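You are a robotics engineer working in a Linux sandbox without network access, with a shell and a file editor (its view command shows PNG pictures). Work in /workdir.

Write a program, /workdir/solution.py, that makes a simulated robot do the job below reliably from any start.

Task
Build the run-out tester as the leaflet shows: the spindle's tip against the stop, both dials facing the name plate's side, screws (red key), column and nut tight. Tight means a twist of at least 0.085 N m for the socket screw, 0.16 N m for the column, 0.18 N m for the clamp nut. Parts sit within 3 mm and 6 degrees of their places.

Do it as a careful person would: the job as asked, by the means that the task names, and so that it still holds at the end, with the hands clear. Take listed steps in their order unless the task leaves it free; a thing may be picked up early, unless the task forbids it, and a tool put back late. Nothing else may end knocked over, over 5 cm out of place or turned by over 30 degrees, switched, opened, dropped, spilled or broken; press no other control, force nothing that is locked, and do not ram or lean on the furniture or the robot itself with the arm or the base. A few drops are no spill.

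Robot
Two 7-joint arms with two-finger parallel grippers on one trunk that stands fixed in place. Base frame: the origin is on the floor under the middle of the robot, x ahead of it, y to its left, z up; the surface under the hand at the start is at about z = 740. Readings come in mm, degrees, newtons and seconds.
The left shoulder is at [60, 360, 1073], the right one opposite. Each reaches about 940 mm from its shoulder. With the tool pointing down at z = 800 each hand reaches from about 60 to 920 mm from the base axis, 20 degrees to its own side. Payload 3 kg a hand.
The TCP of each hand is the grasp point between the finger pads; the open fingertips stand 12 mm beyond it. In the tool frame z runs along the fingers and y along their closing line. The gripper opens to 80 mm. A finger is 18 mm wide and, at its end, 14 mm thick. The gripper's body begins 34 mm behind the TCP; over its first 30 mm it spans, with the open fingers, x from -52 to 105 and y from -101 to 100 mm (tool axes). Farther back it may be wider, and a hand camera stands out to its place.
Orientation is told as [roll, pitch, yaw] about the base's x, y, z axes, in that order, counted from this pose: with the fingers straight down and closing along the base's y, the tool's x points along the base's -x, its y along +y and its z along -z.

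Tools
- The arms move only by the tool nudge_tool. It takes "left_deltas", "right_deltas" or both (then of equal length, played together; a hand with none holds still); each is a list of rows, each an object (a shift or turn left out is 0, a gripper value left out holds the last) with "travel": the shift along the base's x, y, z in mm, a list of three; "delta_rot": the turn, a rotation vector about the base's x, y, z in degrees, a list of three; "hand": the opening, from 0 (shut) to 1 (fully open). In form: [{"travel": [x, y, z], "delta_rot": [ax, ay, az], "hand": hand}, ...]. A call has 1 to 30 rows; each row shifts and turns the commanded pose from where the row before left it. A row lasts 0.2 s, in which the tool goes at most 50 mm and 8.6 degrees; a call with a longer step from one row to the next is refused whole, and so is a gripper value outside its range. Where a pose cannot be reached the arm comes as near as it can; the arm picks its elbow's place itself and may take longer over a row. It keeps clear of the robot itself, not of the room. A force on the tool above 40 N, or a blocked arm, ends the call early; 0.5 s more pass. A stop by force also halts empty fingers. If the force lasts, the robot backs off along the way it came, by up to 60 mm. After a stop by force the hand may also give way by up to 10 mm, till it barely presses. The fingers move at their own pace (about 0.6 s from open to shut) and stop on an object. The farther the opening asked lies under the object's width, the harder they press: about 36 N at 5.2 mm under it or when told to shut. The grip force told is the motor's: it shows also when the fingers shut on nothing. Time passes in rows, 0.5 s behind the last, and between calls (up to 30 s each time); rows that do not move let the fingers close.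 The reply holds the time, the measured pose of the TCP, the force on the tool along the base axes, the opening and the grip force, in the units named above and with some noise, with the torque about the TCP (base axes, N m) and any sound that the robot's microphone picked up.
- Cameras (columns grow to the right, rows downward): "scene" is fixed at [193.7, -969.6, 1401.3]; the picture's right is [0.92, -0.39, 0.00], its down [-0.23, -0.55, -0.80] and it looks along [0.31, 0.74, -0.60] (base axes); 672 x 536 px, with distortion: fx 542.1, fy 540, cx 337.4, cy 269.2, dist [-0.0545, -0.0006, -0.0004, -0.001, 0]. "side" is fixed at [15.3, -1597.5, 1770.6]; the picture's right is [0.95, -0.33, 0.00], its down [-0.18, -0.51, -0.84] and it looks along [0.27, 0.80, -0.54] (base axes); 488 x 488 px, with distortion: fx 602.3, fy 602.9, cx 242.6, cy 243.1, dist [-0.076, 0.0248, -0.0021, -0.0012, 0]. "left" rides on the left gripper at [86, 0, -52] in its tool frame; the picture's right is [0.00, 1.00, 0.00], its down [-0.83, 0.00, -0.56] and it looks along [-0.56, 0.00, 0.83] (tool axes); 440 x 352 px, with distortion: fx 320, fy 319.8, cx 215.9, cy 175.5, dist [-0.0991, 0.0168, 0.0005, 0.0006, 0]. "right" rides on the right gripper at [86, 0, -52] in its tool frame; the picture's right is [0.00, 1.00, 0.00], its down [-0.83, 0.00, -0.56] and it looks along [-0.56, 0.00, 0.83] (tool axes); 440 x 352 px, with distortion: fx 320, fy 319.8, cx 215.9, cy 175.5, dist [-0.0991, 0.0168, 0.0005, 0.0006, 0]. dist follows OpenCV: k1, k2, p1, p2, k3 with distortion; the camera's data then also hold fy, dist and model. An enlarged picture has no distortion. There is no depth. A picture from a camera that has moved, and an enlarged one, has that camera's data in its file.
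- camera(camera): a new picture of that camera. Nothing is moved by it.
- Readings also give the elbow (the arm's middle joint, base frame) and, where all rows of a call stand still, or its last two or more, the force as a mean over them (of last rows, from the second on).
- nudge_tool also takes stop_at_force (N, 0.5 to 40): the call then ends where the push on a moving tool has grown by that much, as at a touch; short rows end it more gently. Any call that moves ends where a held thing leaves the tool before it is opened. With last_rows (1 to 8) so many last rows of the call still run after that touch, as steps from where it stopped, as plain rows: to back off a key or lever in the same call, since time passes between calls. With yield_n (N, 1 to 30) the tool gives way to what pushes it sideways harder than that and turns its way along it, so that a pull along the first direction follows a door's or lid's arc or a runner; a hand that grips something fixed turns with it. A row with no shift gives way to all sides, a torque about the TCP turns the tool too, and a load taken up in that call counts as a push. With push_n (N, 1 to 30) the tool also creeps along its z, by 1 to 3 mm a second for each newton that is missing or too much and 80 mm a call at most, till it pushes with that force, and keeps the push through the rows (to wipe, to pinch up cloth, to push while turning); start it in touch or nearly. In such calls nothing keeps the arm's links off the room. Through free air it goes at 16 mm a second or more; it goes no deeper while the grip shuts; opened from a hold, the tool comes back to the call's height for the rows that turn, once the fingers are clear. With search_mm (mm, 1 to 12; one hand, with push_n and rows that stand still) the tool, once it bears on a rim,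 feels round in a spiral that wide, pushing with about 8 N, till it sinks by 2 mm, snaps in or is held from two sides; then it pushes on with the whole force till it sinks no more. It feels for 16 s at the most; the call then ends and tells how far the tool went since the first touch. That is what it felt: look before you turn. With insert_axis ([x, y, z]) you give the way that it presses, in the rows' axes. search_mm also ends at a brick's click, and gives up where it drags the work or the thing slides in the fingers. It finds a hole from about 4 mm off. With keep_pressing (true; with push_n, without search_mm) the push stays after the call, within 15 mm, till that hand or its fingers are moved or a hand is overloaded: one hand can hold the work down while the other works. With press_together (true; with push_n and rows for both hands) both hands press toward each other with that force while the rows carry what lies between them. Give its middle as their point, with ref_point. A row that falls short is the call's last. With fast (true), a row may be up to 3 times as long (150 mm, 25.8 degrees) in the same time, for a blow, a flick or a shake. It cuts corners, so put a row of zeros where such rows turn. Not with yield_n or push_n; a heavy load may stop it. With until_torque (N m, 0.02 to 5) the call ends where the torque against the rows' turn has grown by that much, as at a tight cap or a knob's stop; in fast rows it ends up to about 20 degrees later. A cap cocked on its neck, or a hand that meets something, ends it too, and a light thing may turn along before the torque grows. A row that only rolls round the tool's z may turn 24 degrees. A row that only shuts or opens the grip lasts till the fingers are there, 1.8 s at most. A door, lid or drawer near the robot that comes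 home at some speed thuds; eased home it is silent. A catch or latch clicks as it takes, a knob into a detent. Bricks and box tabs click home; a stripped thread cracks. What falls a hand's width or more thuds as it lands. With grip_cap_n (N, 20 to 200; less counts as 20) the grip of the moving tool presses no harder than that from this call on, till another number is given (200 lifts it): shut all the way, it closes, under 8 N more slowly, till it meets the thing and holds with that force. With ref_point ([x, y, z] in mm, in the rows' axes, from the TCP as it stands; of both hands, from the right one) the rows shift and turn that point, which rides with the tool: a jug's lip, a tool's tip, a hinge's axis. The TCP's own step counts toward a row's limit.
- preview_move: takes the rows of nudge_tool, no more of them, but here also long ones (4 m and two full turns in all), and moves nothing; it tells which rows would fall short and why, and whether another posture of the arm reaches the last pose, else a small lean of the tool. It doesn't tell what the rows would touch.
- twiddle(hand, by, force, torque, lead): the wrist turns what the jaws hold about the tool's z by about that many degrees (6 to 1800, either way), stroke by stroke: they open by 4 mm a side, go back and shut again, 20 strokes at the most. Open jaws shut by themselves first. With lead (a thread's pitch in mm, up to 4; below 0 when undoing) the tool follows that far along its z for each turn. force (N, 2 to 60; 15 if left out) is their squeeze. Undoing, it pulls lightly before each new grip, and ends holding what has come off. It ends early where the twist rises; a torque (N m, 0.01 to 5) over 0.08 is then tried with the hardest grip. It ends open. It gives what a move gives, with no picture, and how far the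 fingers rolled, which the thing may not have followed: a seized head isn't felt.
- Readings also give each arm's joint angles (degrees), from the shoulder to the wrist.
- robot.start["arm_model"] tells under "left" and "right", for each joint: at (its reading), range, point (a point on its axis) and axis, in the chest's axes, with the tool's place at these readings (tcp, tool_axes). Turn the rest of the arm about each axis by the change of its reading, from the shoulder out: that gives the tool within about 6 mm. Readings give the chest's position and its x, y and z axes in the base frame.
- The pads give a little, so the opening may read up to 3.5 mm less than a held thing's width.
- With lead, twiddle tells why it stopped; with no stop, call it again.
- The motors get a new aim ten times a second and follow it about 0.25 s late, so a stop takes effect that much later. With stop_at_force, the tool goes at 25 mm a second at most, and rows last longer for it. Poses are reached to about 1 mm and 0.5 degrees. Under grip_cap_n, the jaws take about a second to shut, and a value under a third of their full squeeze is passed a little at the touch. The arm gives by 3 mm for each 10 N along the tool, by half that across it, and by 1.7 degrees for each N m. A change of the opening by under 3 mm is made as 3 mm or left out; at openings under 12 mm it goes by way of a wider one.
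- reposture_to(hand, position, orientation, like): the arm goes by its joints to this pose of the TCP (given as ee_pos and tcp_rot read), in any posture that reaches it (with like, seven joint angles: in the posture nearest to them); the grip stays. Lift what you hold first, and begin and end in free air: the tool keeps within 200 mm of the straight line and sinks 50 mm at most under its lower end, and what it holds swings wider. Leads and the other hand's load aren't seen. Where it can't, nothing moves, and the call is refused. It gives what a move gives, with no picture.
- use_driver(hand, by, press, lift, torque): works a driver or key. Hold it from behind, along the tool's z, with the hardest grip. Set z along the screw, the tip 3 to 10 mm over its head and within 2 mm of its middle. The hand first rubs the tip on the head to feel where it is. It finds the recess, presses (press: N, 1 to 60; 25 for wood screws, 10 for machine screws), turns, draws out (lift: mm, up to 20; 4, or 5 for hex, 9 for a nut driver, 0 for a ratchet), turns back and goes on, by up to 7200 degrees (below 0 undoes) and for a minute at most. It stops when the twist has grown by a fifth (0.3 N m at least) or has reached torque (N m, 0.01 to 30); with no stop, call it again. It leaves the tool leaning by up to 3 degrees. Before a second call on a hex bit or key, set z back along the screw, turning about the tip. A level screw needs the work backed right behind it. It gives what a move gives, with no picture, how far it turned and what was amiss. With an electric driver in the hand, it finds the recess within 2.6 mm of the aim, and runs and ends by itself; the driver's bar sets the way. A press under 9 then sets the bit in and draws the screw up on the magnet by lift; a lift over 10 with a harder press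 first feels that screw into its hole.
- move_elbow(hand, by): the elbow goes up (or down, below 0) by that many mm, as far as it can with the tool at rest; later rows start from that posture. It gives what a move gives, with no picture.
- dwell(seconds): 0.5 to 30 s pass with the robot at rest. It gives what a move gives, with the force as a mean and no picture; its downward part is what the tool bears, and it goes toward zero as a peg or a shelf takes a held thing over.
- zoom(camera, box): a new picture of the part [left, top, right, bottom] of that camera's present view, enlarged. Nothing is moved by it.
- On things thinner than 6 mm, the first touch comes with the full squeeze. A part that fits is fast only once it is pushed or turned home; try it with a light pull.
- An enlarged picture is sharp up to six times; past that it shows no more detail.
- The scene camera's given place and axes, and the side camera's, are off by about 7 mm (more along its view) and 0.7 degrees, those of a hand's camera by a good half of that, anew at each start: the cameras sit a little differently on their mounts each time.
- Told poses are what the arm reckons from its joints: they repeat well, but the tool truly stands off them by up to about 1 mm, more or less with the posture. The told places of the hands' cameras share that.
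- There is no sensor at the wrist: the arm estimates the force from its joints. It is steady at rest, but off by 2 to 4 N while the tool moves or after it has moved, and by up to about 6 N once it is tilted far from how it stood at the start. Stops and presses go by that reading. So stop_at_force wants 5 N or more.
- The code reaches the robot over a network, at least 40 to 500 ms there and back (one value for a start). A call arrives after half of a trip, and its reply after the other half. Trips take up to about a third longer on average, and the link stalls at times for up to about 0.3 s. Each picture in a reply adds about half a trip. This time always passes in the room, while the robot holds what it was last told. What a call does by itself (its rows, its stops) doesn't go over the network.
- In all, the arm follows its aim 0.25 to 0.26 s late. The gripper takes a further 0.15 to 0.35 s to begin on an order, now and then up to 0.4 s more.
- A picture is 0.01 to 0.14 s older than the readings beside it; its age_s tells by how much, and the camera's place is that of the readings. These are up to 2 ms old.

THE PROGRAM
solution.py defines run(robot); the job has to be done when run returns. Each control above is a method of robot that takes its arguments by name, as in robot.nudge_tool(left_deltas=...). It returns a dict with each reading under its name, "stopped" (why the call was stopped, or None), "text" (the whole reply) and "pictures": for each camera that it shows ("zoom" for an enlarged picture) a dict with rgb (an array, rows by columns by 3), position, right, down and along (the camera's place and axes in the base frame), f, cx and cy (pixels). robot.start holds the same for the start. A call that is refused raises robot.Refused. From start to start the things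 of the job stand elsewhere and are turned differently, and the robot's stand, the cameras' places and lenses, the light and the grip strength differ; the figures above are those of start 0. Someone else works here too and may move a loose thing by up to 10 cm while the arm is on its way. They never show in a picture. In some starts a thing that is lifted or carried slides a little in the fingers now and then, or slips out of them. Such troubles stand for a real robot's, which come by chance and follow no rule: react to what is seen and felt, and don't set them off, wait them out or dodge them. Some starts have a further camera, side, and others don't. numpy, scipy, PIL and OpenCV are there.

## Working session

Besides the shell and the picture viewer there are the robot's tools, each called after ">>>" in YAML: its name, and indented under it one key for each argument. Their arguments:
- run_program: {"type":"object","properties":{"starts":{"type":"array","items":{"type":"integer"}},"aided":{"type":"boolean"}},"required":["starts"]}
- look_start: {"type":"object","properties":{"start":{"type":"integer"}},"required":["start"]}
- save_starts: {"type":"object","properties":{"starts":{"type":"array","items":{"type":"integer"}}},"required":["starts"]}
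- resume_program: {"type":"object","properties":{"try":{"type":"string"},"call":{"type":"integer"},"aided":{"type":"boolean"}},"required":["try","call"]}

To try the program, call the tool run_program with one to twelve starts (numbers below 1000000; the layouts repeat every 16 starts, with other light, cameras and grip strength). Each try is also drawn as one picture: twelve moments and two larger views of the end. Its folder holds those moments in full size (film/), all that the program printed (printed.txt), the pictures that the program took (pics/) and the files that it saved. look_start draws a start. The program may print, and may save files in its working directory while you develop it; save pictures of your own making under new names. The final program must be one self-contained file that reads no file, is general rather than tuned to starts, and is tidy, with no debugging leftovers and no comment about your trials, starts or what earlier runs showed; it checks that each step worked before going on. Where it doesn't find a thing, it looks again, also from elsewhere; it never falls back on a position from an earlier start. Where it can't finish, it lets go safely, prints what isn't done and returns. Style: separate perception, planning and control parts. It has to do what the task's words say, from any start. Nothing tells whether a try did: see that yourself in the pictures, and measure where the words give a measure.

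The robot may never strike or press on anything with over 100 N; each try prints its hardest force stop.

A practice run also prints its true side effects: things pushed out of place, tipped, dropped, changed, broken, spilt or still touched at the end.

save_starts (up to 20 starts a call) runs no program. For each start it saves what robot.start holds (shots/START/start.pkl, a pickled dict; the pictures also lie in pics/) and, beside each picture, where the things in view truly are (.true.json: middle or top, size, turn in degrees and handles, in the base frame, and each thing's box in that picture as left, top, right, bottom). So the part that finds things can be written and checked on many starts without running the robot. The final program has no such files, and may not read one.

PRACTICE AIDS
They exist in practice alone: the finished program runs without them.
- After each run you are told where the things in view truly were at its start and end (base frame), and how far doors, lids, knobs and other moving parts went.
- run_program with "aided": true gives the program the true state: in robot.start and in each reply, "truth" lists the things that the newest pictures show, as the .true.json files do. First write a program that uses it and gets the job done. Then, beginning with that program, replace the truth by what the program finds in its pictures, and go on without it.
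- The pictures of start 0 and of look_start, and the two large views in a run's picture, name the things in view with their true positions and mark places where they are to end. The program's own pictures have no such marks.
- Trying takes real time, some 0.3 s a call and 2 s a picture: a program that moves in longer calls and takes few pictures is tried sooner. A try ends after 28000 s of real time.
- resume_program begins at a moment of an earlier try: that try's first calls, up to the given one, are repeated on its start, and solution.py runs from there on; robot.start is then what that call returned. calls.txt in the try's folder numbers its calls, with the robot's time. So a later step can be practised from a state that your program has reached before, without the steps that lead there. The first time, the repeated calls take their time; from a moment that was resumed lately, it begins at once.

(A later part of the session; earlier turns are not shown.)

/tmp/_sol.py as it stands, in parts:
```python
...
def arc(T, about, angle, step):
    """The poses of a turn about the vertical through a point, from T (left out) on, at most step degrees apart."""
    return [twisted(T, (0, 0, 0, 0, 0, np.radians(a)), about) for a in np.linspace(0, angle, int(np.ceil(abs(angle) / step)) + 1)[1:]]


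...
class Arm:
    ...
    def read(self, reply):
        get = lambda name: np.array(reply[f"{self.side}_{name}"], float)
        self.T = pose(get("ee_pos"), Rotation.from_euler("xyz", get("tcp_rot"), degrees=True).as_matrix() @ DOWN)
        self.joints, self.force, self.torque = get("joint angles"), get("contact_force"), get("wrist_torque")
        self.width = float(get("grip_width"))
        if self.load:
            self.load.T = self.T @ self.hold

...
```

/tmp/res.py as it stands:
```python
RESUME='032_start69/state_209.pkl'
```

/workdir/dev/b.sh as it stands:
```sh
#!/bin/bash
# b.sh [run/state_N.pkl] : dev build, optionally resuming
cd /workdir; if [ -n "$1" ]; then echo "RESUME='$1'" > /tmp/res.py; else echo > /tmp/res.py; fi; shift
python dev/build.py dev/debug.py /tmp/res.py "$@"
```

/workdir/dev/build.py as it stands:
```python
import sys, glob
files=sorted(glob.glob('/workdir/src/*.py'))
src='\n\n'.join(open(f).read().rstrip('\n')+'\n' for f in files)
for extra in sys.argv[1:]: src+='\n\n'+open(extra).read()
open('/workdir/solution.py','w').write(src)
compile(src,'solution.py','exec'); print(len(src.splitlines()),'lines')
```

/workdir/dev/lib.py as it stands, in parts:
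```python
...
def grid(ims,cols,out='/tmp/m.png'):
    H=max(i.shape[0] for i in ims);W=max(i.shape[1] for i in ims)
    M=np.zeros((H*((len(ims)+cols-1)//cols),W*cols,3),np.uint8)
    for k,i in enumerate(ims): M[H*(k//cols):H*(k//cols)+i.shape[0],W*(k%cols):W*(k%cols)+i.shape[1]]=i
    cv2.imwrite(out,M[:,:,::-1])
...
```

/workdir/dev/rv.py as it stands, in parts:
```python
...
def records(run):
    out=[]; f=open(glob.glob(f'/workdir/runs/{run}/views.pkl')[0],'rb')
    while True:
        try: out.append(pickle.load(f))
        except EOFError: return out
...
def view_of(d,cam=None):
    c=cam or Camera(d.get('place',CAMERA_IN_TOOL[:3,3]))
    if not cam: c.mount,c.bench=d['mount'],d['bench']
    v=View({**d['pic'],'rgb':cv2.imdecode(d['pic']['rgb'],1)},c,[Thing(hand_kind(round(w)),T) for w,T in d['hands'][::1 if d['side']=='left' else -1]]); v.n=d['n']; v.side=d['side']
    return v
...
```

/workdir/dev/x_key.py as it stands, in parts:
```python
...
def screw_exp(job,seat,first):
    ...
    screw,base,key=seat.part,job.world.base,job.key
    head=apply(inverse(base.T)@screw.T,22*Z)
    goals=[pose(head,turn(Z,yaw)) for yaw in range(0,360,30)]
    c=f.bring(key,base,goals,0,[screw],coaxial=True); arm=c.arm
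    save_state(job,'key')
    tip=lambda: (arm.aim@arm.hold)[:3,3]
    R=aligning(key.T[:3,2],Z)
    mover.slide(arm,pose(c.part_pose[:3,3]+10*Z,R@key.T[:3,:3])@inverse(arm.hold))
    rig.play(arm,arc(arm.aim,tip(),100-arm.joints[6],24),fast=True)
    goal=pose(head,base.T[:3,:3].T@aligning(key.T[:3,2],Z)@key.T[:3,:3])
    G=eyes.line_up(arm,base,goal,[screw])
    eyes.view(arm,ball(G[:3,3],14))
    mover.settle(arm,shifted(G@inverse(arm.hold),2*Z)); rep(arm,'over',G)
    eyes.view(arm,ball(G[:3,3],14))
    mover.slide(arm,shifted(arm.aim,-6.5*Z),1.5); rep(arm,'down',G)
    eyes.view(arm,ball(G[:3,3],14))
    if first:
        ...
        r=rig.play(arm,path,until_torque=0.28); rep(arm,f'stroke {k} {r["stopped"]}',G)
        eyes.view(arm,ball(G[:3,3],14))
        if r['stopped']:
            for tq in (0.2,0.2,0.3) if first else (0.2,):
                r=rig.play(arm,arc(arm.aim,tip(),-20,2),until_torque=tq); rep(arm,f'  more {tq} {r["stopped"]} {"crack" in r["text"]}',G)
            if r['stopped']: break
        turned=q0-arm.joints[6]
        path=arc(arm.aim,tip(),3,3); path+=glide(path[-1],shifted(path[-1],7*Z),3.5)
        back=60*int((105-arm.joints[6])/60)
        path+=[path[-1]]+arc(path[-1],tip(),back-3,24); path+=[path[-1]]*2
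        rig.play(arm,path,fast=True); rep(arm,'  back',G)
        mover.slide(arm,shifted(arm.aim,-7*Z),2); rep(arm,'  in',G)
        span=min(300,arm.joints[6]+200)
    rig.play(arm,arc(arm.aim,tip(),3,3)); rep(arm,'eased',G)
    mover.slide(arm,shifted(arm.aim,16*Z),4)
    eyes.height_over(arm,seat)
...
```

```bash
cd /workdir; cat runs/033_start69/log.txt | cut -c1-220 | grep -v "nudge_tool" | tail -80
```

```text
[212 t409 c1] refit base 0.51 [0. 0. 0.] [0. 0. 0.]
[212 t409 c1] refit vee b 0.44 [0. 0. 0.] [0. 0. 0.]
[215 t415 c2] confirm key True 1.15 None [353.1, 292.3, 806.0] z[-0.0, 0.0, 1.0] yaw-93
[215 t415 c2] plan key 2.4 r w15 o27 lean0 c0.0 G[0.0, 0.0, 108.0] | r w15 o27 lean0 c0.0 G[0.0, 0.0, 108.0]
[221 t425 c2] sight 0.97 [-0.6  0.1  1.1] 0.5
[224 t431 c2] gripped w 14.3 missed [ 0.  -0.   0.1] F [-0.6 -2.2  3.9]
[226 t433 c2] in_hand 0.62 [0.5, -0.0, 0.1] [ 0.1 -0.9 -0.1]
[232 t440 c2] in_hand 0.59 [-0.3, -0.1, 0.6] [-0.1  0.2 -0. ]
[232 t440 c2] refit base 0.45 [-1.  -1.6  0.2] [ 0.   -0.09 -0.01]
[232 t440 c2] offset [-0.35 -0.04 -0.  ]
[232 t440 c2] ===== key 13min
[236 t444 c2] in_hand 0.58 [-0.3, 0.1, 0.4] [-0.2  0.2  0.1]
[236 t444 c3] refit base 0.47 [0.1 0.8 0. ] [-0.04 -0.03 -0.04]
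[236 t444 c3] offset [-0.33 -0.07 -0.  ]
[239 t448 c3] over q7 67.8 tip [-0.3, -1.4, 2.3] lag [-0.2, 0.8, -0.2] F [1.2, -1.8, 0.3] T [0.04, 0.12, -0.1] w 14.3
[241 t451 c3] down q7 68.0 tip [0.2, -0.6, -1.6] lag [-0.7, -0.1, -2.8] F [-0.6, -3.8, 8.7] T [-0.2, 0.11, -0.07] w 14.3
[243 t453 c3] turn q7 82.4 tip [0.5, -0.6, -1.6] lag [-0.6, 0.1, -2.8] F [0.4, -2.5, 9.7] T [-0.3, 0.27, -0.07] w 14.3
[244 t454 c3] turn q7 96.6 tip [0.5, -0.9, -1.6] lag [-0.4, 0.2, -2.8] F [0.4, -2.5, 8.5] T [-0.04, 0.33, 0.02] w 14.3
[245 t456 c3] turn q7 111.5 tip [1.6, -0.5, -2.7] lag [-0.8, 0.3, -1.7] F [2.6, -1.3, 6.3] T [-0.2, -0.11, 0.08] w 14.3
[246 t457 c3] turn q7 118.6 tip [0.7, -0.6, -5.0] lag [-0.5, 0.1, 0.6] F [3.6, 1.5, 0.5] T [-0.2, 0.1, 0.0] w 14.3
[248 t460 c3] stroke 0 None q7 119.2 tip [-1.4, -1.6, -3.8] lag [0.0, 0.0, 0.0] F [1.4, -3.9, 1.9] T [-0.52, 0.22, -0.15] w 14.3
[250 t463 c3]   back q7 118.6 tip [0.1, -0.3, 2.7] lag [-1.0, 0.5, 0.5] F [-0.1, -0.5, 0.6] T [0.07, 0.02, -0.13] w 14.3
[251 t465 c3]   in q7 118.6 tip [0.4, -0.2, -1.7] lag [-1.3, 0.4, -2.1] F [-1.0, -1.6, 9.5] T [0.06, 0.09, 0.09] w 14.3
[253 t467 c3] stroke 1 None q7 119.0 tip [0.1, 0.2, -1.7] lag [-2.3, -0.4, -2.9] F [0.2, -1.1, 8.7] T [0.0, -0.04, 0.1] w 14.3
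[255 t470 c3]   back q7 118.7 tip [-0.3, 0.3, 2.3] lag [0.0, 0.0, 0.0] F [1.4, -1.0, -0.8] T [-0.09, 0.04, 0.01] w 14.3
[256 t472 c3]   in q7 118.6 tip [-0.8, 0.2, -1.6] lag [0.3, 0.0, -3.1] F [0.2, -1.7, 9.4] T [-0.06, 0.25, 0.12] w 14.3
[258 t474 c3] stroke 2 None q7 118.6 tip [-0.5, 0.4, -1.6] lag [0.7, -0.1, -3.9] F [0.4, -1.5, 9.5] T [-0.07, 0.23, 0.12] w 14.3
[260 t477 c3]   back q7 118.8 tip [-0.4, 0.7, 2.3] lag [0.0, 0.0, 0.0] F [-0.8, -0.6, -0.3] T [-0.19, -0.1, 0.03] w 14.3
[261 t479 c3]   in q7 118.7 tip [-0.3, 0.3, -1.7] lag [-0.3, 0.3, -3.0] F [-0.8, -0.7, 9.1] T [-0.29, 0.04, 0.08] w 14.3
[263 t481 c3] stroke 3 None q7 118.7 tip [-0.1, 0.3, -1.7] lag [0.2, 0.2, -3.8] F [-0.8, -0.7, 9.1] T [-0.29, 0.01, 0.08] w 14.3
[265 t484 c3]   back q7 118.4 tip [-0.8, 0.5, 2.5] lag [0.0, 0.0, 0.0] F [1.6, 0.1, 0.0] T [-0.03, 0.07, 0.06] w 14.3
[266 t486 c3]   in q7 118.4 tip [-1.0, 0.7, -1.5] lag [0.2, -0.2, -3.0] F [0.5, -1.1, 7.8] T [-0.24, -0.03, 0.18] w 14.3
[268 t488 c3] stroke 4 None q7 118.4 tip [-1.0, 0.8, -1.5] lag [0.6, 0.4, -3.8] F [0.5, -1.1, 8.1] T [-0.22, -0.04, 0.18] w 14.3
[270 t491 c3]   back q7 118.5 tip [-1.2, 0.3, 2.6] lag [0.0, 0.0, 0.0] F [0.8, -0.5, -0.5] T [-0.18, 0.07, -0.17] w 14.3
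[271 t493 c3]   in q7 118.4 tip [-1.4, 0.6, -1.6] lag [0.0, -0.2, -2.8] F [-3.0, -1.5, 7.1] T [-0.38, -0.12, -0.16] w 14.3
[273 t495 c3] stroke 5 None q7 118.4 tip [-1.4, 0.6, -1.6] lag [0.4, 0.5, -3.6] F [-2.8, -1.5, 7.3] T [-0.35, -0.14, -0.16] w 14.3
[275 t498 c3]   back q7 118.6 tip [-0.7, 0.3, 3.1] lag [0.0, 0.0, 0.0] F [-0.3, -0.2, -1.3] T [-0.26, -0.05, -0.15] w 14.3
[276 t500 c3]   in q7 118.5 tip [-0.1, -1.5, -2.9] lag [-0.6, 1.2, -1.0] F [-0.5, -1.8, 4.9] T [-0.46, -0.05, 0.18] w 14.3
[278 t501 c3] Traceback (most recent call last):
  File "solution.py", line 2076, in call
    reply = getattr(self.robot, tool)(**arguments)
    return self._answer()
           ~~~~~~~~~~~~^^
Refused: row 1 steps farther than a row can; nothing moved

The above exception was the direct cause of the following exception:

Traceback (most recent call last):
  File "solution.py", line 3333, in run
    try: main(job)
         ~~~~^^^^^
  File "solution.py", line 3389, in main
    screw_exp(job,job.seats[2],True)
    ~~~~~~~~~^^^^^^^^^^^^^^^^^^^^^^^
  File "solution.py", line 3372, in screw_exp
    r=rig.play(arm,path,until_torque=0.28); rep(arm,f'stroke {k} {r["stopped"]}',G)
  File "solution.py", line 3322, in _p
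    r=_play(s,arm,path,opening,**o); _B['tz']=_B.get('tz',[])[-3:]+[arm.torque[2]]
  File "solution.py", line 2106, in play
  File "solution.py", line 3236, in _logged_call
    try: r=_call(self,tool,**k)
           ~~~~~^^^^^^^^^^^^^^^
  File "solution.py", line 2078, in call
    raise Failure(f"{tool} was refused: {refusal}") from refusal

[278 t501 c3] end MB 117 grip 41.1 base [425.1, 64.0, 762.6] z[-0.0, 0.0, 1.0] yaw-59
```

```bash
cd /workdir; python - <<'EOF'
import re
s=open('dev/x_key.py').read()
s=s.replace("arc(arm.aim,tip(),100-arm.joints[6],24)","arc(arm.aim,tip(),arm.joints[6]+195,24)")
s=s.replace("back=60*int((105-arm.joints[6])/60)","back=60*int((arm.joints[6]+200)/60)")
s=s.replace("span=min(300,arm.joints[6]+200)","span=min(300,108-arm.joints[6])")
open('dev/x_key.py','w').write(s)
EOF
dev/b.sh 032_start69/state_209.pkl dev/x_key.py
```

```text
3390 lines
```

>>> resume_program:
  try: "032_start69"
  call: 209

```text
start 69: the program ran to its end; ended at 800 s after 156 calls; force stops 0; side effects: tee key is still touched; picture: runs/034_start69/film.png
truly, at the start (base frame, mm): tester base middle [425.0, 64.0, 751.0], turned -59.0 degrees; vee block middle [339.0, 422.0, 767.0], turned 3.0 degrees; vee block middle [356.0, 503.0, 767.0], turned -55.0 degrees; end stop middle [471.0, 347.0, 782.0], turned -93.0 degrees; guide rod middle [468.0, 287.0, 800.0], turned -93.0 degrees; test spindle middle [557.0, 367.0, 770.0], turned 39.0 degrees; height sleeve middle [436.0, -410.0, 754.0], turned 4.0 degrees; gauge arm middle [366.0, -178.0, 766.0], turned -180.0 degrees; thrust washer middle [490.0, -106.0, 754.0], turned -95.0 degrees; dial indicator middle [427.0, -274.0, 759.0], turned -21.0 degrees; dial indicator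 middle [538.0, -350.0, 759.0], turned -155.0 degrees; socket screw middle [524.0, 462.0, 754.0], turned 86.0 degrees; socket screw middle [525.0, 430.0, 754.0], turned 1.0 degrees; column middle [478.0, -311.0, 807.0], turned -90.0 degrees; clamp nut middle [305.0, -379.0, 754.0], turned 123.0 degrees; red tee key middle [353.0, 292.0, 806.0], turned -93.0 degrees
truly, at the end (base frame, mm): tester base middle [426.0, 64.0, 751.0], turned -59.0 degrees; vee block middle [417.0, 14.0, 774.0], turned -59.0 degrees; vee block middle [371.0, 89.0, 774.0], turned -59.0 degrees; end stop middle [471.0, 347.0, 782.0], turned -93.0 degrees; guide rod middle [468.0, 287.0, 800.0], turned -93.0 degrees; test spindle middle [557.0, 367.0, 770.0], turned -3.0 degrees; height sleeve middle [436.0, -410.0, 754.0], turned 4.0 degrees; gauge arm middle [366.0, -178.0, 766.0], turned -180.0 degrees; thrust washer middle [490.0, -106.0, 754.0], turned -95.0 degrees; dial indicator middle [427.0, -274.0, 759.0], turned -21.0 degrees; dial indicator middle [538.0, -350.0, 759.0], turned -155.0 degrees; socket screw middle [402.0, 5.0, 764.0], turned 44.0 degrees; socket screw middle [356.0, 80.0, 762.0], turned -61.0 degrees; column middle [478.0, -311.0, 807.0], turned -90.0 degrees; clamp nut middle [305.0, -379.0, 754.0], turned 123.0 degrees; red tee key middle [403.0, 9.0, 845.0], turned 1.0 degrees
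```

```bash
cd /workdir; cat runs/034_start69/log.txt | cut -c1-200 | grep -v "nudge_tool" | tail -90
```

```text
[239 t451 c2] over q7 -185.1 tip [-0.6, -0.5, 2.1] lag [0.6, 0.2, -0.4] F [-0.8, -1.0, 5.0] T [-0.2, -0.14, 0.15] w 14.3
[241 t454 c2] down q7 -184.6 tip [-0.6, -0.8, -2.6] lag [0.3, -0.4, -2.2] F [-0.9, -3.7, 10.5] T [-0.33, 0.06, 0.12] w 14.3
[243 t456 c2] turn q7 -170.5 tip [-1.4, -1.2, -2.9] lag [0.2, -0.1, -1.9] F [-2.7, -3.5, 8.9] T [-0.26, 0.32, 0.18] w 14.3
[244 t457 c2] turn q7 -155.9 tip [-1.8, -0.6, -2.9] lag [0.5, -0.3, -1.9] F [-1.7, -2.6, 7.3] T [-0.56, 0.62, 0.07] w 14.3
[245 t458 c2] turn q7 -141.7 tip [-1.9, -0.5, -2.9] lag [0.3, -0.4, -1.9] F [-1.8, -4.3, 6.3] T [-0.38, 0.45, -0.06] w 14.3
[246 t460 c2] turn q7 -127.1 tip [-1.8, 0.2, -3.0] lag [0.7, -0.4, -1.8] F [-1.4, -0.1, 7.4] T [-0.43, 0.48, 0.04] w 14.3
[248 t468 c3] stroke 0 None q7 101.5 tip [-1.1, 0.4, -3.4] lag [0.4, -1.1, -2.0] F [-1.9, -1.5, 3.9] T [-0.27, -0.02, -0.07] w 14.3
[250 t473 c3]   back q7 -186.0 tip [-0.5, -0.2, 1.7] lag [0.4, 0.3, -0.1] F [0.8, 0.9, -0.1] T [-0.35, 0.1, -0.1] w 14.3
[251 t475 c3]   in q7 -185.5 tip [0.0, -0.3, -2.5] lag [-0.2, -0.0, -2.9] F [0.0, -1.3, 8.8] T [-0.46, 0.18, 0.07] w 14.3
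[253 t484 c3] stroke 1 None q7 93.7 tip [-1.3, 0.4, -6.4] lag [0.3, -0.5, 0.2] F [-0.6, -0.3, -0.2] T [0.16, 0.25, -0.05] w 14.3
[255 t489 c3]   back q7 -134.5 tip [-0.3, 0.5, 0.7] lag [0.3, -0.6, 0.1] F [-0.2, -2.0, -0.4] T [-0.02, -0.12, -0.12] w 14.3
[256 t491 c3]   in q7 -134.2 tip [-0.0, 0.8, -2.9] lag [-0.1, -1.2, -3.3] F [-0.3, -3.3, 6.8] T [-0.19, 0.21, -0.01] w 14.3
[257 t498 c3] stroke 2 None q7 95.7 tip [-0.7, 0.3, -4.8] lag [0.3, -0.8, -2.1] F [-1.8, -0.5, 4.9] T [-0.35, 0.05, 0.08] w 14.3
[259 t503 c3]   back q7 -134.0 tip [-0.5, 0.2, 0.6] lag [-0.1, -0.3, -0.5] F [-1.0, -1.7, 0.2] T [0.0, -0.05, -0.03] w 14.3
[260 t505 c3]   in q7 -133.6 tip [-0.4, 0.2, -3.7] lag [-0.3, -0.8, -3.2] F [0.0, -3.2, 7.7] T [-0.18, 0.21, 0.12] w 14.3
[261 t512 c3] stroke 3 None q7 95.8 tip [-1.0, 0.2, -5.3] lag [0.3, -0.6, -2.3] F [-1.7, -0.1, 4.8] T [-0.11, -0.03, -0.05] w 14.3
[263 t516 c3]   back q7 -132.5 tip [0.6, 0.1, -0.6] lag [-0.6, -0.2, 0.0] F [1.1, 0.1, -0.7] T [-0.41, 0.06, -0.06] w 14.3
[264 t518 c3]   in q7 -132.3 tip [0.4, 0.4, -4.1] lag [-0.5, -0.7, -3.5] F [-0.8, -2.5, 7.8] T [-0.31, 0.0, -0.01] w 14.3
[265 t526 c3] stroke 4 None q7 95.3 tip [-0.8, 0.4, -8.2] lag [0.0, -0.4, -0.0] F [-1.4, 1.9, -0.7] T [-0.19, 0.0, -0.05] w 14.3
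[267 t531 c3]   back q7 -132.7 tip [-0.3, 0.6, -1.0] lag [-0.0, -0.4, -0.2] F [0.7, -2.5, -0.1] T [0.11, 0.21, -0.07] w 14.3
[268 t532 c3]   in q7 -132.5 tip [-0.3, 0.1, -4.6] lag [-0.1, -0.3, -3.6] F [-1.0, -3.4, 8.0] T [-0.12, 0.27, 0.06] w 14.3
[269 t539 c3] stroke 5 None q7 94.9 tip [-0.5, 0.4, -6.4] lag [0.0, -0.7, -2.5] F [0.2, 0.1, 6.5] T [-0.48, 0.0, -0.03] w 14.3
[271 t544 c3]   back q7 -133.0 tip [0.4, 0.3, -1.7] lag [-0.5, -0.0, -0.2] F [-0.7, -0.3, -0.2] T [-0.02, 0.01, 0.07] w 14.3
[272 t546 c3]   in q7 -132.7 tip [0.3, 0.7, -5.0] lag [-0.5, -0.9, -3.9] F [-0.9, -1.9, 9.3] T [-0.02, 0.08, 0.1] w 14.3
[273 t552 c3] stroke 6 None q7 94.8 tip [-0.4, 0.7, -6.5] lag [0.2, -0.5, -3.0] F [1.8, 0.0, 7.2] T [-0.15, 0.08, 0.14] w 14.3
[275 t557 c3]   back q7 -132.5 tip [0.2, 0.4, -2.4] lag [0.2, -0.4, -0.1] F [0.3, -0.4, -2.4] T [-0.24, -0.05, -0.03] w 14.3
[276 t559 c3]   in q7 -132.4 tip [0.0, 0.5, -5.6] lag [0.2, -0.8, -3.9] F [-2.3, -0.8, 7.9] T [-0.49, -0.09, 0.08] w 14.3
[277 t566 c3] stroke 7 None q7 94.5 tip [1.0, 0.4, -5.7] lag [-1.1, -0.6, -4.4] F [0.7, -0.6, 8.6] T [-0.34, 0.19, -0.01] w 14.3
[279 t570 c3]   back q7 -132.9 tip [-0.0, 0.1, -3.0] lag [-0.2, -0.1, -0.1] F [1.3, 0.8, -0.2] T [-0.31, 0.08, -0.14] w 14.3
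[280 t572 c3]   in q7 -132.7 tip [-0.0, 0.3, -5.7] lag [-0.5, -0.7, -4.4] F [-0.8, -1.2, 10.4] T [-0.43, 0.11, -0.01] w 14.3
[281 t580 c3] stroke 8 None q7 94.5 tip [-0.8, 0.7, -7.6] lag [0.0, -0.7, -3.2] F [-1.0, -1.4, 7.5] T [-0.21, 0.01, -0.09] w 14.3
[283 t585 c3]   back q7 -132.1 tip [-0.3, 0.3, -3.9] lag [0.3, -0.4, 0.1] F [-1.0, -0.5, -0.4] T [-0.01, -0.04, 0.01] w 14.3
[284 t586 c3]   in q7 -132.6 tip [0.0, 0.3, -6.3] lag [-0.1, -1.0, -4.5] F [-1.9, -2.3, 10.0] T [-0.27, 0.21, 0.1] w 14.3
[285 t593 c3] stroke 9 None q7 94.7 tip [2.6, 0.8, -6.5] lag [-1.9, -1.0, -4.9] F [1.1, -0.9, 10.3] T [-0.11, -0.27, -0.09] w 14.3
[287 t598 c3]   back q7 -132.4 tip [-0.9, 0.7, -4.3] lag [0.6, -0.3, -0.1] F [1.5, 0.8, -0.4] T [-0.4, 0.13, -0.17] w 14.3
[288 t600 c3]   in q7 -132.9 tip [-1.5, 0.4, -7.2] lag [0.6, -0.7, -4.2] F [-1.6, -0.1, 10.5] T [-0.53, 0.43, 0.05] w 14.3
[289 t607 c3] stroke 10 None q7 93.7 tip [-0.8, 0.7, -8.4] lag [0.1, -0.7, -3.7] F [-1.5, -1.0, 6.3] T [-0.44, 0.27, -0.16] w 14.3
[291 t612 c3]   back q7 -132.2 tip [-0.2, 0.3, -4.7] lag [0.2, -0.5, -0.4] F [0.0, -0.8, 1.3] T [-0.09, 0.0, 0.08] w 14.3
[292 t614 c3]   in q7 -132.0 tip [-0.0, 0.3, -7.1] lag [-0.1, -0.9, -5.0] F [-1.9, -3.2, 11.2] T [-0.28, 0.16, 0.06] w 14.3
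[293 t615 c3] eased q7 -134.7 tip [0.1, 0.2, -7.1] lag [0.1, -1.1, -5.0] F [-0.5, -2.7, 12.0] T [-0.16, -0.01, 0.28] w 14.3
[296 t616 c3] refit base 0.53 [-1.1  0.9 -0.3] [-0.11  0.   -0.04]
[296 t616 c3] height 1.64 0.46
[302 t623 c4] in_hand 0.70 [0.0, -0.1, -0.3] [ 0.2 -0.8  0. ]
[302 t623 c4] refit base 0.50 [ 0.4 -0.   0.7] [ 0.13  0.01 -0.07]
[302 t623 c4] offset [-0.14  0.03  0.  ]
[302 t623 c4] ===== key 10min
[306 t628 c4] in_hand 0.63 [1.1, 0.4, -0.2] [-0.4  0.2  0.2]
[306 t628 c4] refit base 0.45 [ 0.4  0.1 -1.4] [-0.11 -0.13  0.06]
[306 t628 c4] offset [ 0.21 -0.15 -0.  ]
[309 t632 c4] over q7 -196.1 tip [-0.5, -0.2, 1.9] lag [0.0, 0.1, 0.0] F [0.0, -0.6, 1.5] T [-0.14, -0.04, 0.11] w 14.3
[311 t635 c4] down q7 -196.0 tip [-0.2, -0.4, -3.9] lag [-0.3, 0.3, -0.7] F [0.4, -3.2, 2.0] T [0.0, -0.04, 0.18] w 14.3
[314 t644 c4] stroke 0 stopped in row 3 (right hand): the torque grew by the amount asked; the commanded pose is now the measured one q7 57.7 tip [-0.6, 0.4, -4.7] lag [0.0, 0.0, 0.0] F [1.2, 0.6, 1.8
[316 t648 c4]   more 0.2 None False q7 77.3 tip [-0.6, 0.3, -4.8] lag [-0.5, 0.0, 0.1] F [2.3, 0.2, 1.1] T [-0.19, 0.25, 0.04] w 14.3
[317 t652 c4]   back q7 -152.0 tip [-0.6, 0.8, 2.5] lag [0.3, -0.1, -0.2] F [2.2, 1.3, -0.9] T [-0.16, 0.15, -0.03] w 14.3
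[318 t654 c4]   in q7 -151.7 tip [-0.8, -0.4, -2.3] lag [0.1, 0.5, -2.4] F [-1.3, -0.7, 7.1] T [-0.59, 0.2, 0.12] w 14.3
[320 t662 c4] stroke 1 None q7 96.4 tip [-0.5, 0.0, -5.2] lag [-0.7, 0.2, -0.2] F [1.2, 0.0, 0.1] T [-0.18, -0.03, -0.04] w 14.3
[322 t667 c4]   back q7 -132.6 tip [-0.6, 1.1, 1.6] lag [-0.1, -0.4, -0.0] F [1.2, -0.4, 0.6] T [-0.26, 0.18, -0.04] w 14.3
[323 t669 c4]   in q7 -133.7 tip [-0.5, 1.6, -2.0] lag [-0.2, -0.5, -3.5] F [0.7, -1.2, 8.1] T [-0.19, 0.13, -0.15] w 14.3
[324 t680 c4] stroke 2 None q7 97.8 tip [2.0, 1.6, -1.9] lag [-2.0, -1.2, -4.2] F [0.2, -0.4, 11.2] T [-0.3, -0.43, -0.07] w 14.3
[326 t685 c4]   back q7 -131.1 tip [0.3, 0.4, 1.2] lag [-0.7, -0.0, -0.3] F [0.8, -0.7, 0.0] T [0.08, -0.08, 0.09] w 14.3
[327 t686 c4]   in q7 -131.0 tip [0.2, 0.9, -1.7] lag [-0.8, -0.3, -4.4] F [0.5, -1.3, 8.3] T [-0.05, 0.32, 0.18] w 14.3
[328 t693 c4] stroke 3 None q7 95.4 tip [-0.5, -0.2, -6.4] lag [-0.0, 0.1, -0.3] F [2.1, -1.6, 1.0] T [-0.02, 0.08, -0.17] w 14.3
[330 t698 c4]   back q7 -132.8 tip [-0.5, 1.6, 0.4] lag [-0.1, -0.5, -0.2] F [1.4, 0.4, 1.1] T [-0.26, 0.19, -0.11] w 14.3
[331 t700 c4]   in q7 -134.0 tip [-0.4, 2.0, -2.8] lag [-0.2, -0.9, -4.0] F [-1.1, 0.2, 10.7] T [-0.32, -0.02, 0.19] w 14.3
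[332 t707 c4] stroke 4 None q7 96.6 tip [1.9, 1.5, -2.8] lag [-2.0, -0.4, -4.6] F [4.7, 0.6, 9.3] T [-0.06, 0.03, 0.02] w 14.3
[334 t711 c4]   back q7 -131.4 tip [-0.3, 0.9, -0.0] lag [0.0, -0.1, -0.4] F [1.2, -0.5, 1.1] T [-0.09, 0.25, 0.13] w 14.3
[335 t713 c4]   in q7 -131.5 tip [-0.9, 0.1, -6.3] lag [0.2, 0.1, -1.1] F [-0.7, -3.5, 6.0] T [-0.26, 0.33, 0.08] w 14.3
[336 t720 c4] stroke 5 None q7 94.4 tip [-0.4, 0.0, -7.2] lag [-0.5, 0.2, -0.8] F [1.4, -0.8, 3.1] T [-0.05, 0.1, 0.05] w 14.3
[338 t725 c4]   back q7 -133.0 tip [-0.7, 1.0, -0.6] lag [0.1, -0.0, -0.4] F [-0.4, -0.6, 0.0] T [-0.12, -0.14, 0.06] w 14.3
[339 t726 c4]   in q7 -133.0 tip [-0.5, 0.9, -3.3] lag [-0.3, -0.5, -4.7] F [-2.3, -2.9, 10.9] T [-0.24, 0.11, 0.05] w 14.3
[340 t733 c4] stroke 6 None q7 94.7 tip [3.3, 1.9, -3.8] lag [-2.4, -1.1, -4.9] F [5.4, -1.3, 12.0] T [-0.04, -0.27, -0.02] w 14.3
[342 t738 c4]   back q7 -131.9 tip [0.2, 0.7, -1.7] lag [-0.4, 0.1, 0.0] F [1.9, -0.8, 0.6] T [-0.01, 0.2, -0.11] w 14.3
[343 t740 c4]   in q7 -132.3 tip [0.4, 0.5, -3.7] lag [-0.8, -0.3, -5.0] F [-0.2, -3.7, 14.8] T [-0.21, 0.43, -0.1] w 14.3
[344 t748 c4] stroke 7 None q7 92.8 tip [0.2, -0.0, -7.9] lag [-0.9, 0.3, -1.4] F [2.8, -1.5, 4.2] T [-0.3, 0.03, -0.06] w 14.3
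[346 t753 c4]   back q7 -132.4 tip [0.1, 0.3, -2.5] lag [-0.3, 0.4, 0.2] F [0.5, -0.2, 1.4] T [0.01, 0.09, -0.02] w 14.3
[347 t755 c4]   in q7 -132.8 tip [0.1, 0.9, -4.2] lag [-0.9, -0.7, -5.1] F [-1.2, -2.5, 12.8] T [-0.31, 0.31, 0.01] w 14.3
[348 t762 c5] stroke 8 None q7 93.7 tip [3.5, 1.3, -4.5] lag [-2.8, -1.2, -5.5] F [2.4, -2.4, 15.5] T [-0.27, -0.47, -0.17] w 14.3
[350 t767 c5]   back q7 -132.4 tip [-0.0, 0.9, -3.1] lag [-0.4, -0.3, 0.1] F [-0.9, -0.1, -0.1] T [-0.26, -0.07, -0.13] w 14.3
[351 t769 c5]   in q7 -132.6 tip [-0.1, 1.3, -4.3] lag [-0.5, -0.7, -5.7] F [-1.6, -1.7, 13.8] T [-0.44, 0.15, -0.17] w 14.3
[352 t773 c5] stroke 9 stopped in row 11 (right hand): the torque grew by the amount asked; the commanded pose is now the measured one q7 -61.4 tip [-0.4, 2.5, -4.4] lag [0.0, 0.0, 0.0] F [0.4, -0.1, 
[354 t776 c5]   more 0.2 None False q7 -42.6 tip [0.2, 2.7, -4.4] lag [-0.4, -0.1, 0.0] F [0.4, -0.1, 1.4] T [-0.14, 0.09, -0.12] w 14.3
[355 t780 c5]   back q7 -155.3 tip [0.3, 2.6, 2.5] lag [-0.3, 0.0, 0.1] F [3.5, 0.4, -0.4] T [-0.06, 0.3, 0.02] w 14.3
[356 t781 c5]   in q7 -155.5 tip [0.5, 2.7, -4.2] lag [-0.5, -0.1, -0.2] F [1.6, -1.2, 0.8] T [0.02, 0.15, 0.17] w 14.3
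[358 t790 c5] stroke 10 None q7 91.0 tip [-0.4, 1.7, -4.4] lag [-0.3, 0.2, -0.7] F [1.8, -1.1, 3.4] T [-0.19, 0.11, -0.13] w 14.3
[360 t794 c5]   back q7 -132.8 tip [0.1, 2.5, 2.0] lag [-0.3, -0.1, -0.1] F [2.1, -0.2, 1.6] T [-0.09, 0.0, 0.12] w 14.3
[361 t796 c5]   in q7 -133.1 tip [0.2, 2.7, -4.5] lag [-0.4, -0.3, -0.6] F [1.1, -1.2, 3.0] T [-0.05, -0.04, 0.11] w 14.3
[362 t797 c5] eased q7 -135.8 tip [0.3, 2.8, -4.5] lag [-0.4, -0.3, -0.6] F [2.0, -2.4, 3.5] T [0.06, 0.21, 0.19] w 14.3
[365 t799 c5] refit base 0.49 [-0.4 -0.1  1.1] [0.17 0.16 0.01]
[365 t799 c5] height 2.68 0.45
[365 t799 c5] end MB 118 grip 41.4 base [425.7, 64.1, 762.6] z[0.0, -0.0, 1.0] yaw-59
```

```bash
cd /workdir; cat dev/lib.py; cat src/35_fit.py; sed -n 110,305p src/10_geometry.py | grep -n "def \|class " ; python - <<'EOF'
import sys; sys.path.insert(0,'dev')
from rv import *
R=records('034_start69'); print([d['n'] for d in R])
ims=[]
for d in R:
    if d['n'] in (237,240,242,249,254,307,310,312,315):
        im=view_of(d).rgb.astype(float); im=np.clip((im/255)**0.6*330,0,255).astype(np.uint8)
        cv2.putText(im,str(d['n']),(3,14),0,0.5,(255,255,0)); ims.append(im)
grid(ims,3)
EOF
```

```text
import sys, glob, pickle, json, numpy as np, cv2
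def load(upto='99'):
    src=''.join(open(f).read()+'\n\n' for f in sorted(glob.glob('/workdir/src/*.py')) if f.split('/')[-1][:2]<=upto)
    open('/tmp/_sol.py','w').write(src)
    g={'__name__':'sol'}
    import types; m=types.ModuleType('sol'); sys.modules['sol']=m
    exec(compile(src,'/tmp/_sol.py','exec'),m.__dict__)
    return m
def draw(view,things,k=2,others=(),crop=None,size=300):
    import sol
    im=view.rgb; off=np.zeros(2)
    if crop is not None:
        c=view.project(crop[0]); h=crop[1]*view.scale(crop[0]); k=size/(2*h); off=c-h
        im=cv2.warpAffine(im,np.array([[k,0,-k*off[0]],[0,k,-k*off[1]]]),(size,size),flags=cv2.INTER_CUBIC)
    else: im=cv2.resize(im,None,fx=k,fy=k,interpolation=cv2.INTER_CUBIC); off=np.array([.5/k-.5]*2)
    im=im.copy()
    cols=[(255,0,0),(0,255,0),(0,255,255),(255,0,255),(255,255,0)]
    for i,t in enumerate(things):
        if t.T is None: continue
        p,_=t.shape.outline(sol.apply(sol.inverse(t.T),view.eye)); p=sol.apply(t.T,p)
        for q in view.project(p[view.sees(p,[o for o in others if o is not t])]):
            q=(q-off)*k; cv2.circle(im,(int(q[0]*16),int(q[1]*16)),10,cols[i%5],-1,cv2.LINE_AA,4)
    return im
def grid(ims,cols,out='/tmp/m.png'):
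    H=max(i.shape[0] for i in ims);W=max(i.shape[1] for i in ims)
    M=np.zeros((H*((len(ims)+cols-1)//cols),W*cols,3),np.uint8)
    for k,i in enumerate(ims): M[H*(k//cols):H*(k//cols)+i.shape[0],W*(k%cols):W*(k%cols)+i.shape[1]]=i
    cv2.imwrite(out,M[:,:,::-1])
def survey(n):
    f=glob.glob(f'/workdir/runs/00[78]_start{16+n}/log.pkl')[0]
    return pickle.load(open(f,'rb'))
def truth(n):
    out=[]
    for f in sorted(glob.glob(f'/workdir/shots/{n%16}/pics/*.true.json')):
        for t in json.load(open(f))['things']:
            if not any(t['name']==o['name'] and t['centre']==o['centre'] for o in out): out.append(t)
    return out
# ======================================================================================
# Perception: the fit of a thing's edges to pictures
# ======================================================================================

class Matches:
    """The picture edges that lie within reach (mm) of a thing's edge points in one view."""

    def __init__(self, view, thing, reach, others=(), stride=1):
        self.view, self.thing, T = view, thing, thing.T
        local, tangents = thing.shape.outline(apply(inverse(T), view.eye), stride)
        points = apply(T, local)
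        seen = view.sees(points, others, thing)
        self.local, points, tangents = local[seen], points[seen], tangents[seen] @ T[:3, :3].T
        self.count, self.share = len(points), seen.mean() if len(seen) else 0.0
        if self.count < 4:
            return
        self.scale = view.scale(points.mean(0))
        self.reach = max(2.0, reach * self.scale)
        self.pixels = view.project(points)
        self.normals = unit(view.project(points + 0.1 * tangents) - self.pixels)[:, ::-1] * (1, -1)
        step = max(1.0, self.reach / 8, self.scale / 4)
        steps = int(np.ceil(self.reach / step)) + 1
        strength, across = view.contrast(self.pixels, self.normals, steps, step)
        before, middle, after = strength[:, :-2], strength[:, 1:-1], strength[:, 2:]
        fine = 0.5 * (before - after) / np.minimum(before - 2 * middle + after, -1e-6)
        self.offsets = (np.arange(1 - steps, steps) + np.clip(fine, -0.5, 0.5)) * step
        self.quality = ((middle >= before) & (middle > after)) * edge_quality(middle, across[:, 1:-1])

    def residuals(self, T):
        """For each point: the way to the likeliest edge in pixels, and the weight of that edge."""
        moved = np.sum((self.view.project(apply(T, self.local)) - self.pixels) * self.normals, axis=1)
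        ways = self.offsets - moved[:, None]
        weights = self.quality / (1 + (ways / (0.6 * self.reach)) ** 2) ** 2
        best = weights.argmax(axis=1)[:, None]
        return np.take_along_axis(ways, best, 1)[:, 0], np.take_along_axis(weights, best, 1)[:, 0]

    def jacobian(self, T, about):
        """How the points move along their normals with a small shift and turn about a point."""
        points = apply(T, self.local)
        q = (points - self.view.eye) @ self.view.T[:3, :3]
        n = self.normals * self.view.f / q[:, 2:]
        g = np.column_stack([n, -np.sum(n * q[:, :2], axis=1) / q[:, 2]]) @ self.view.T[:3, :3].T
        return np.hstack([g, np.cross(points - about, g)])

    @property
    def trust(self):
        """The weight of one pixel of residual: neighbouring points err together, and so do the models."""
        return 0.25 / (0.4 ** 2 + (0.15 * self.scale) ** 2 + (0.12 * self.reach) ** 2)


@dataclass
class Prior:
    """A belief that a pose is near T: the doubts (mm, degrees) along and about the axes R, at the point held."""
    T: np.ndarray
    shift: tuple = (50, 50, 50)
    turn: tuple = (90, 90, 90)
    R: np.ndarray = field(default_factory=lambda: np.eye(3))
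    held: np.ndarray = None

    def pull(self, T, pivot):
        """The stiffness, and the pull back to the belief, for a pose that turns about its own point pivot."""
        held = pivot if self.held is None else apply(inverse(self.T), self.held)
        H, lever = np.zeros((6, 6)), np.eye(6)
        H[:3, :3] = self.R / np.square(self.shift) @ self.R.T
        H[3:, 3:] = self.R / np.radians(self.turn) ** 2 @ self.R.T
        lever[:3, 3:] = np.cross(T[:3, :3] @ (held - pivot), np.eye(3))
        back = np.concatenate([apply(self.T, held) - apply(T, held), np.radians(rotvec(self.T[:3, :3] @ T[:3, :3].T))])
        return lever.T @ H @ lever, lever.T @ H @ back


def lying_flat(T):
    return Prior(T, (50, 50, 0.4), (0.05, 0.05, 90))


def levelled(fixture):
    """The pose of the base or a board, without the lean and the lift that fitting has given it."""
    return pose((*fixture.T[:2, 3], BASE_Z if fixture.kind is BASE else BOARD_Z), turn(Z, heading(fixture.T[:3, 0])))


def fit(things, views, reaches, others=(), priors=None, cameras=(), stride=1):
    """Moves things, and the mounts of the cameras named, until their edges match the views."""
    priors = priors or [Prior(thing.T) for thing in things]
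    size = 6 * (len(things) + len(cameras))
    block = lambda i: slice(6 * i, 6 * i + 6)
    for reach in reaches:
        matches = [(i, Matches(view, thing, reach, others, stride)) for i, thing in enumerate(things) for view in views]
        matches += [(None, Matches(view, view.hands[0], min(reach, 0.6 * reach + 0.1, 5)))
                    for view in views if view.camera in cameras]
        for _ in range(3):
            H, g = np.zeros((size, size)), np.zeros(size)
            for i, m in matches:
                if m.count >= 4:
                    T, J = m.thing.T, np.zeros((m.count, size))
                    if i is not None:
                        J[:, block(i)] = m.jacobian(T, m.thing.centre)
                    if m.view.camera in cameras:
                        J[:, block(len(things) + cameras.index(m.view.camera))] = \
                            -m.jacobian(T, m.view.eye) @ np.kron(np.eye(2), m.view.T[:3, :3])
                    ways, weights = m.residuals(T)
                    weights = weights * m.trust * (1.0 if i is None else stride)
                    H += J.T @ (J * weights[:, None])
                    g += J.T @ (weights * ways)
            pulls = [prior.pull(thing.T, thing.shape.centre) for thing, prior in zip(things, priors)]
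            pulls += [Prior(np.eye(4), (5, 5, 5), (0.5, 0.5, 0.5)).pull(camera.mount, 0 * Z) for camera in cameras]
            for i, (stiffness, pull) in enumerate(pulls):
                H[block(i), block(i)] += stiffness + np.diag([0.05] * 3 + [10.0] * 3)
                g[block(i)] += pull
            steps = np.linalg.solve(H, g).reshape(-1, 6)
            for thing, step in zip(things, steps):
                thing.T = twisted(thing.T, step, thing.centre)
            for camera, step in zip(cameras, steps[len(things):]):
                camera.mount = camera.mount @ twisted(np.eye(4), step, 0 * Z)
            for view in views if cameras else ():
                view.place()


def edge_score(thing, views, others=(), stride=1):
    """From 0 to 1: how well the edges that should show do show; and how many views' worth of them that is."""
    matches = [m for m in (Matches(view, thing, 1.2, others, stride) for view in views) if m.count >= 4]
    shares = [m.share for m in matches]
    return sum(m.share * m.residuals(thing.T)[1].mean() for m in matches) / max(sum(shares), 1e-9), sum(shares)
4:class Shape:
9:    def __init__(self, spacing, colour):
16:    def paint(self, colour):
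21:    def _steps(self, length, least=1):
25:    def _edge(self, points, tangents):
29:    def solid(self, corners):
36:    def line(self, a, b):
41:    def loop(self, corners):
46:    def circle(self, centre, radius, axis=Z):
53:    def prism(self, outline, along, pieces=None):
63:    def box(self, xs, ys, zs):
66:    def turned(self, *sections, centre=(0, 0, 0), axis=Z):
79:    def sides(self, a, b, radius):
88:    def rounded_box(self, xs, ys, zs, radius):
96:    def hole(self, centre, radius):
101:    def corners(self):
105:    def cores(self):
110:    def centre(self):
114:    def radius(self):
118:    def skin(self):
131:    def bottoms(self):
139:    def spots(self):
149:    def foot(self, T):
154:    def outline(self, eye, stride=1):
167:    def face(self, eye):
175:    def halo(self, eye, points, tangents, width):
181:    def hides(self, points, eye, shrink=0.15):
193:    def distance(self, points):
[212, 213, 215, 221, 226, 231, 232, 235, 236, 237, 240, 242, 247, 249, 254, 258, 262, 266, 270, 274, 278, 282, 286, 290, 295, 296, 301, 302, 305, 306, 307, 310, 312, 315, 321, 325, 329, 333, 337, 341, 345, 349, 353, 359, 364, 365]
```

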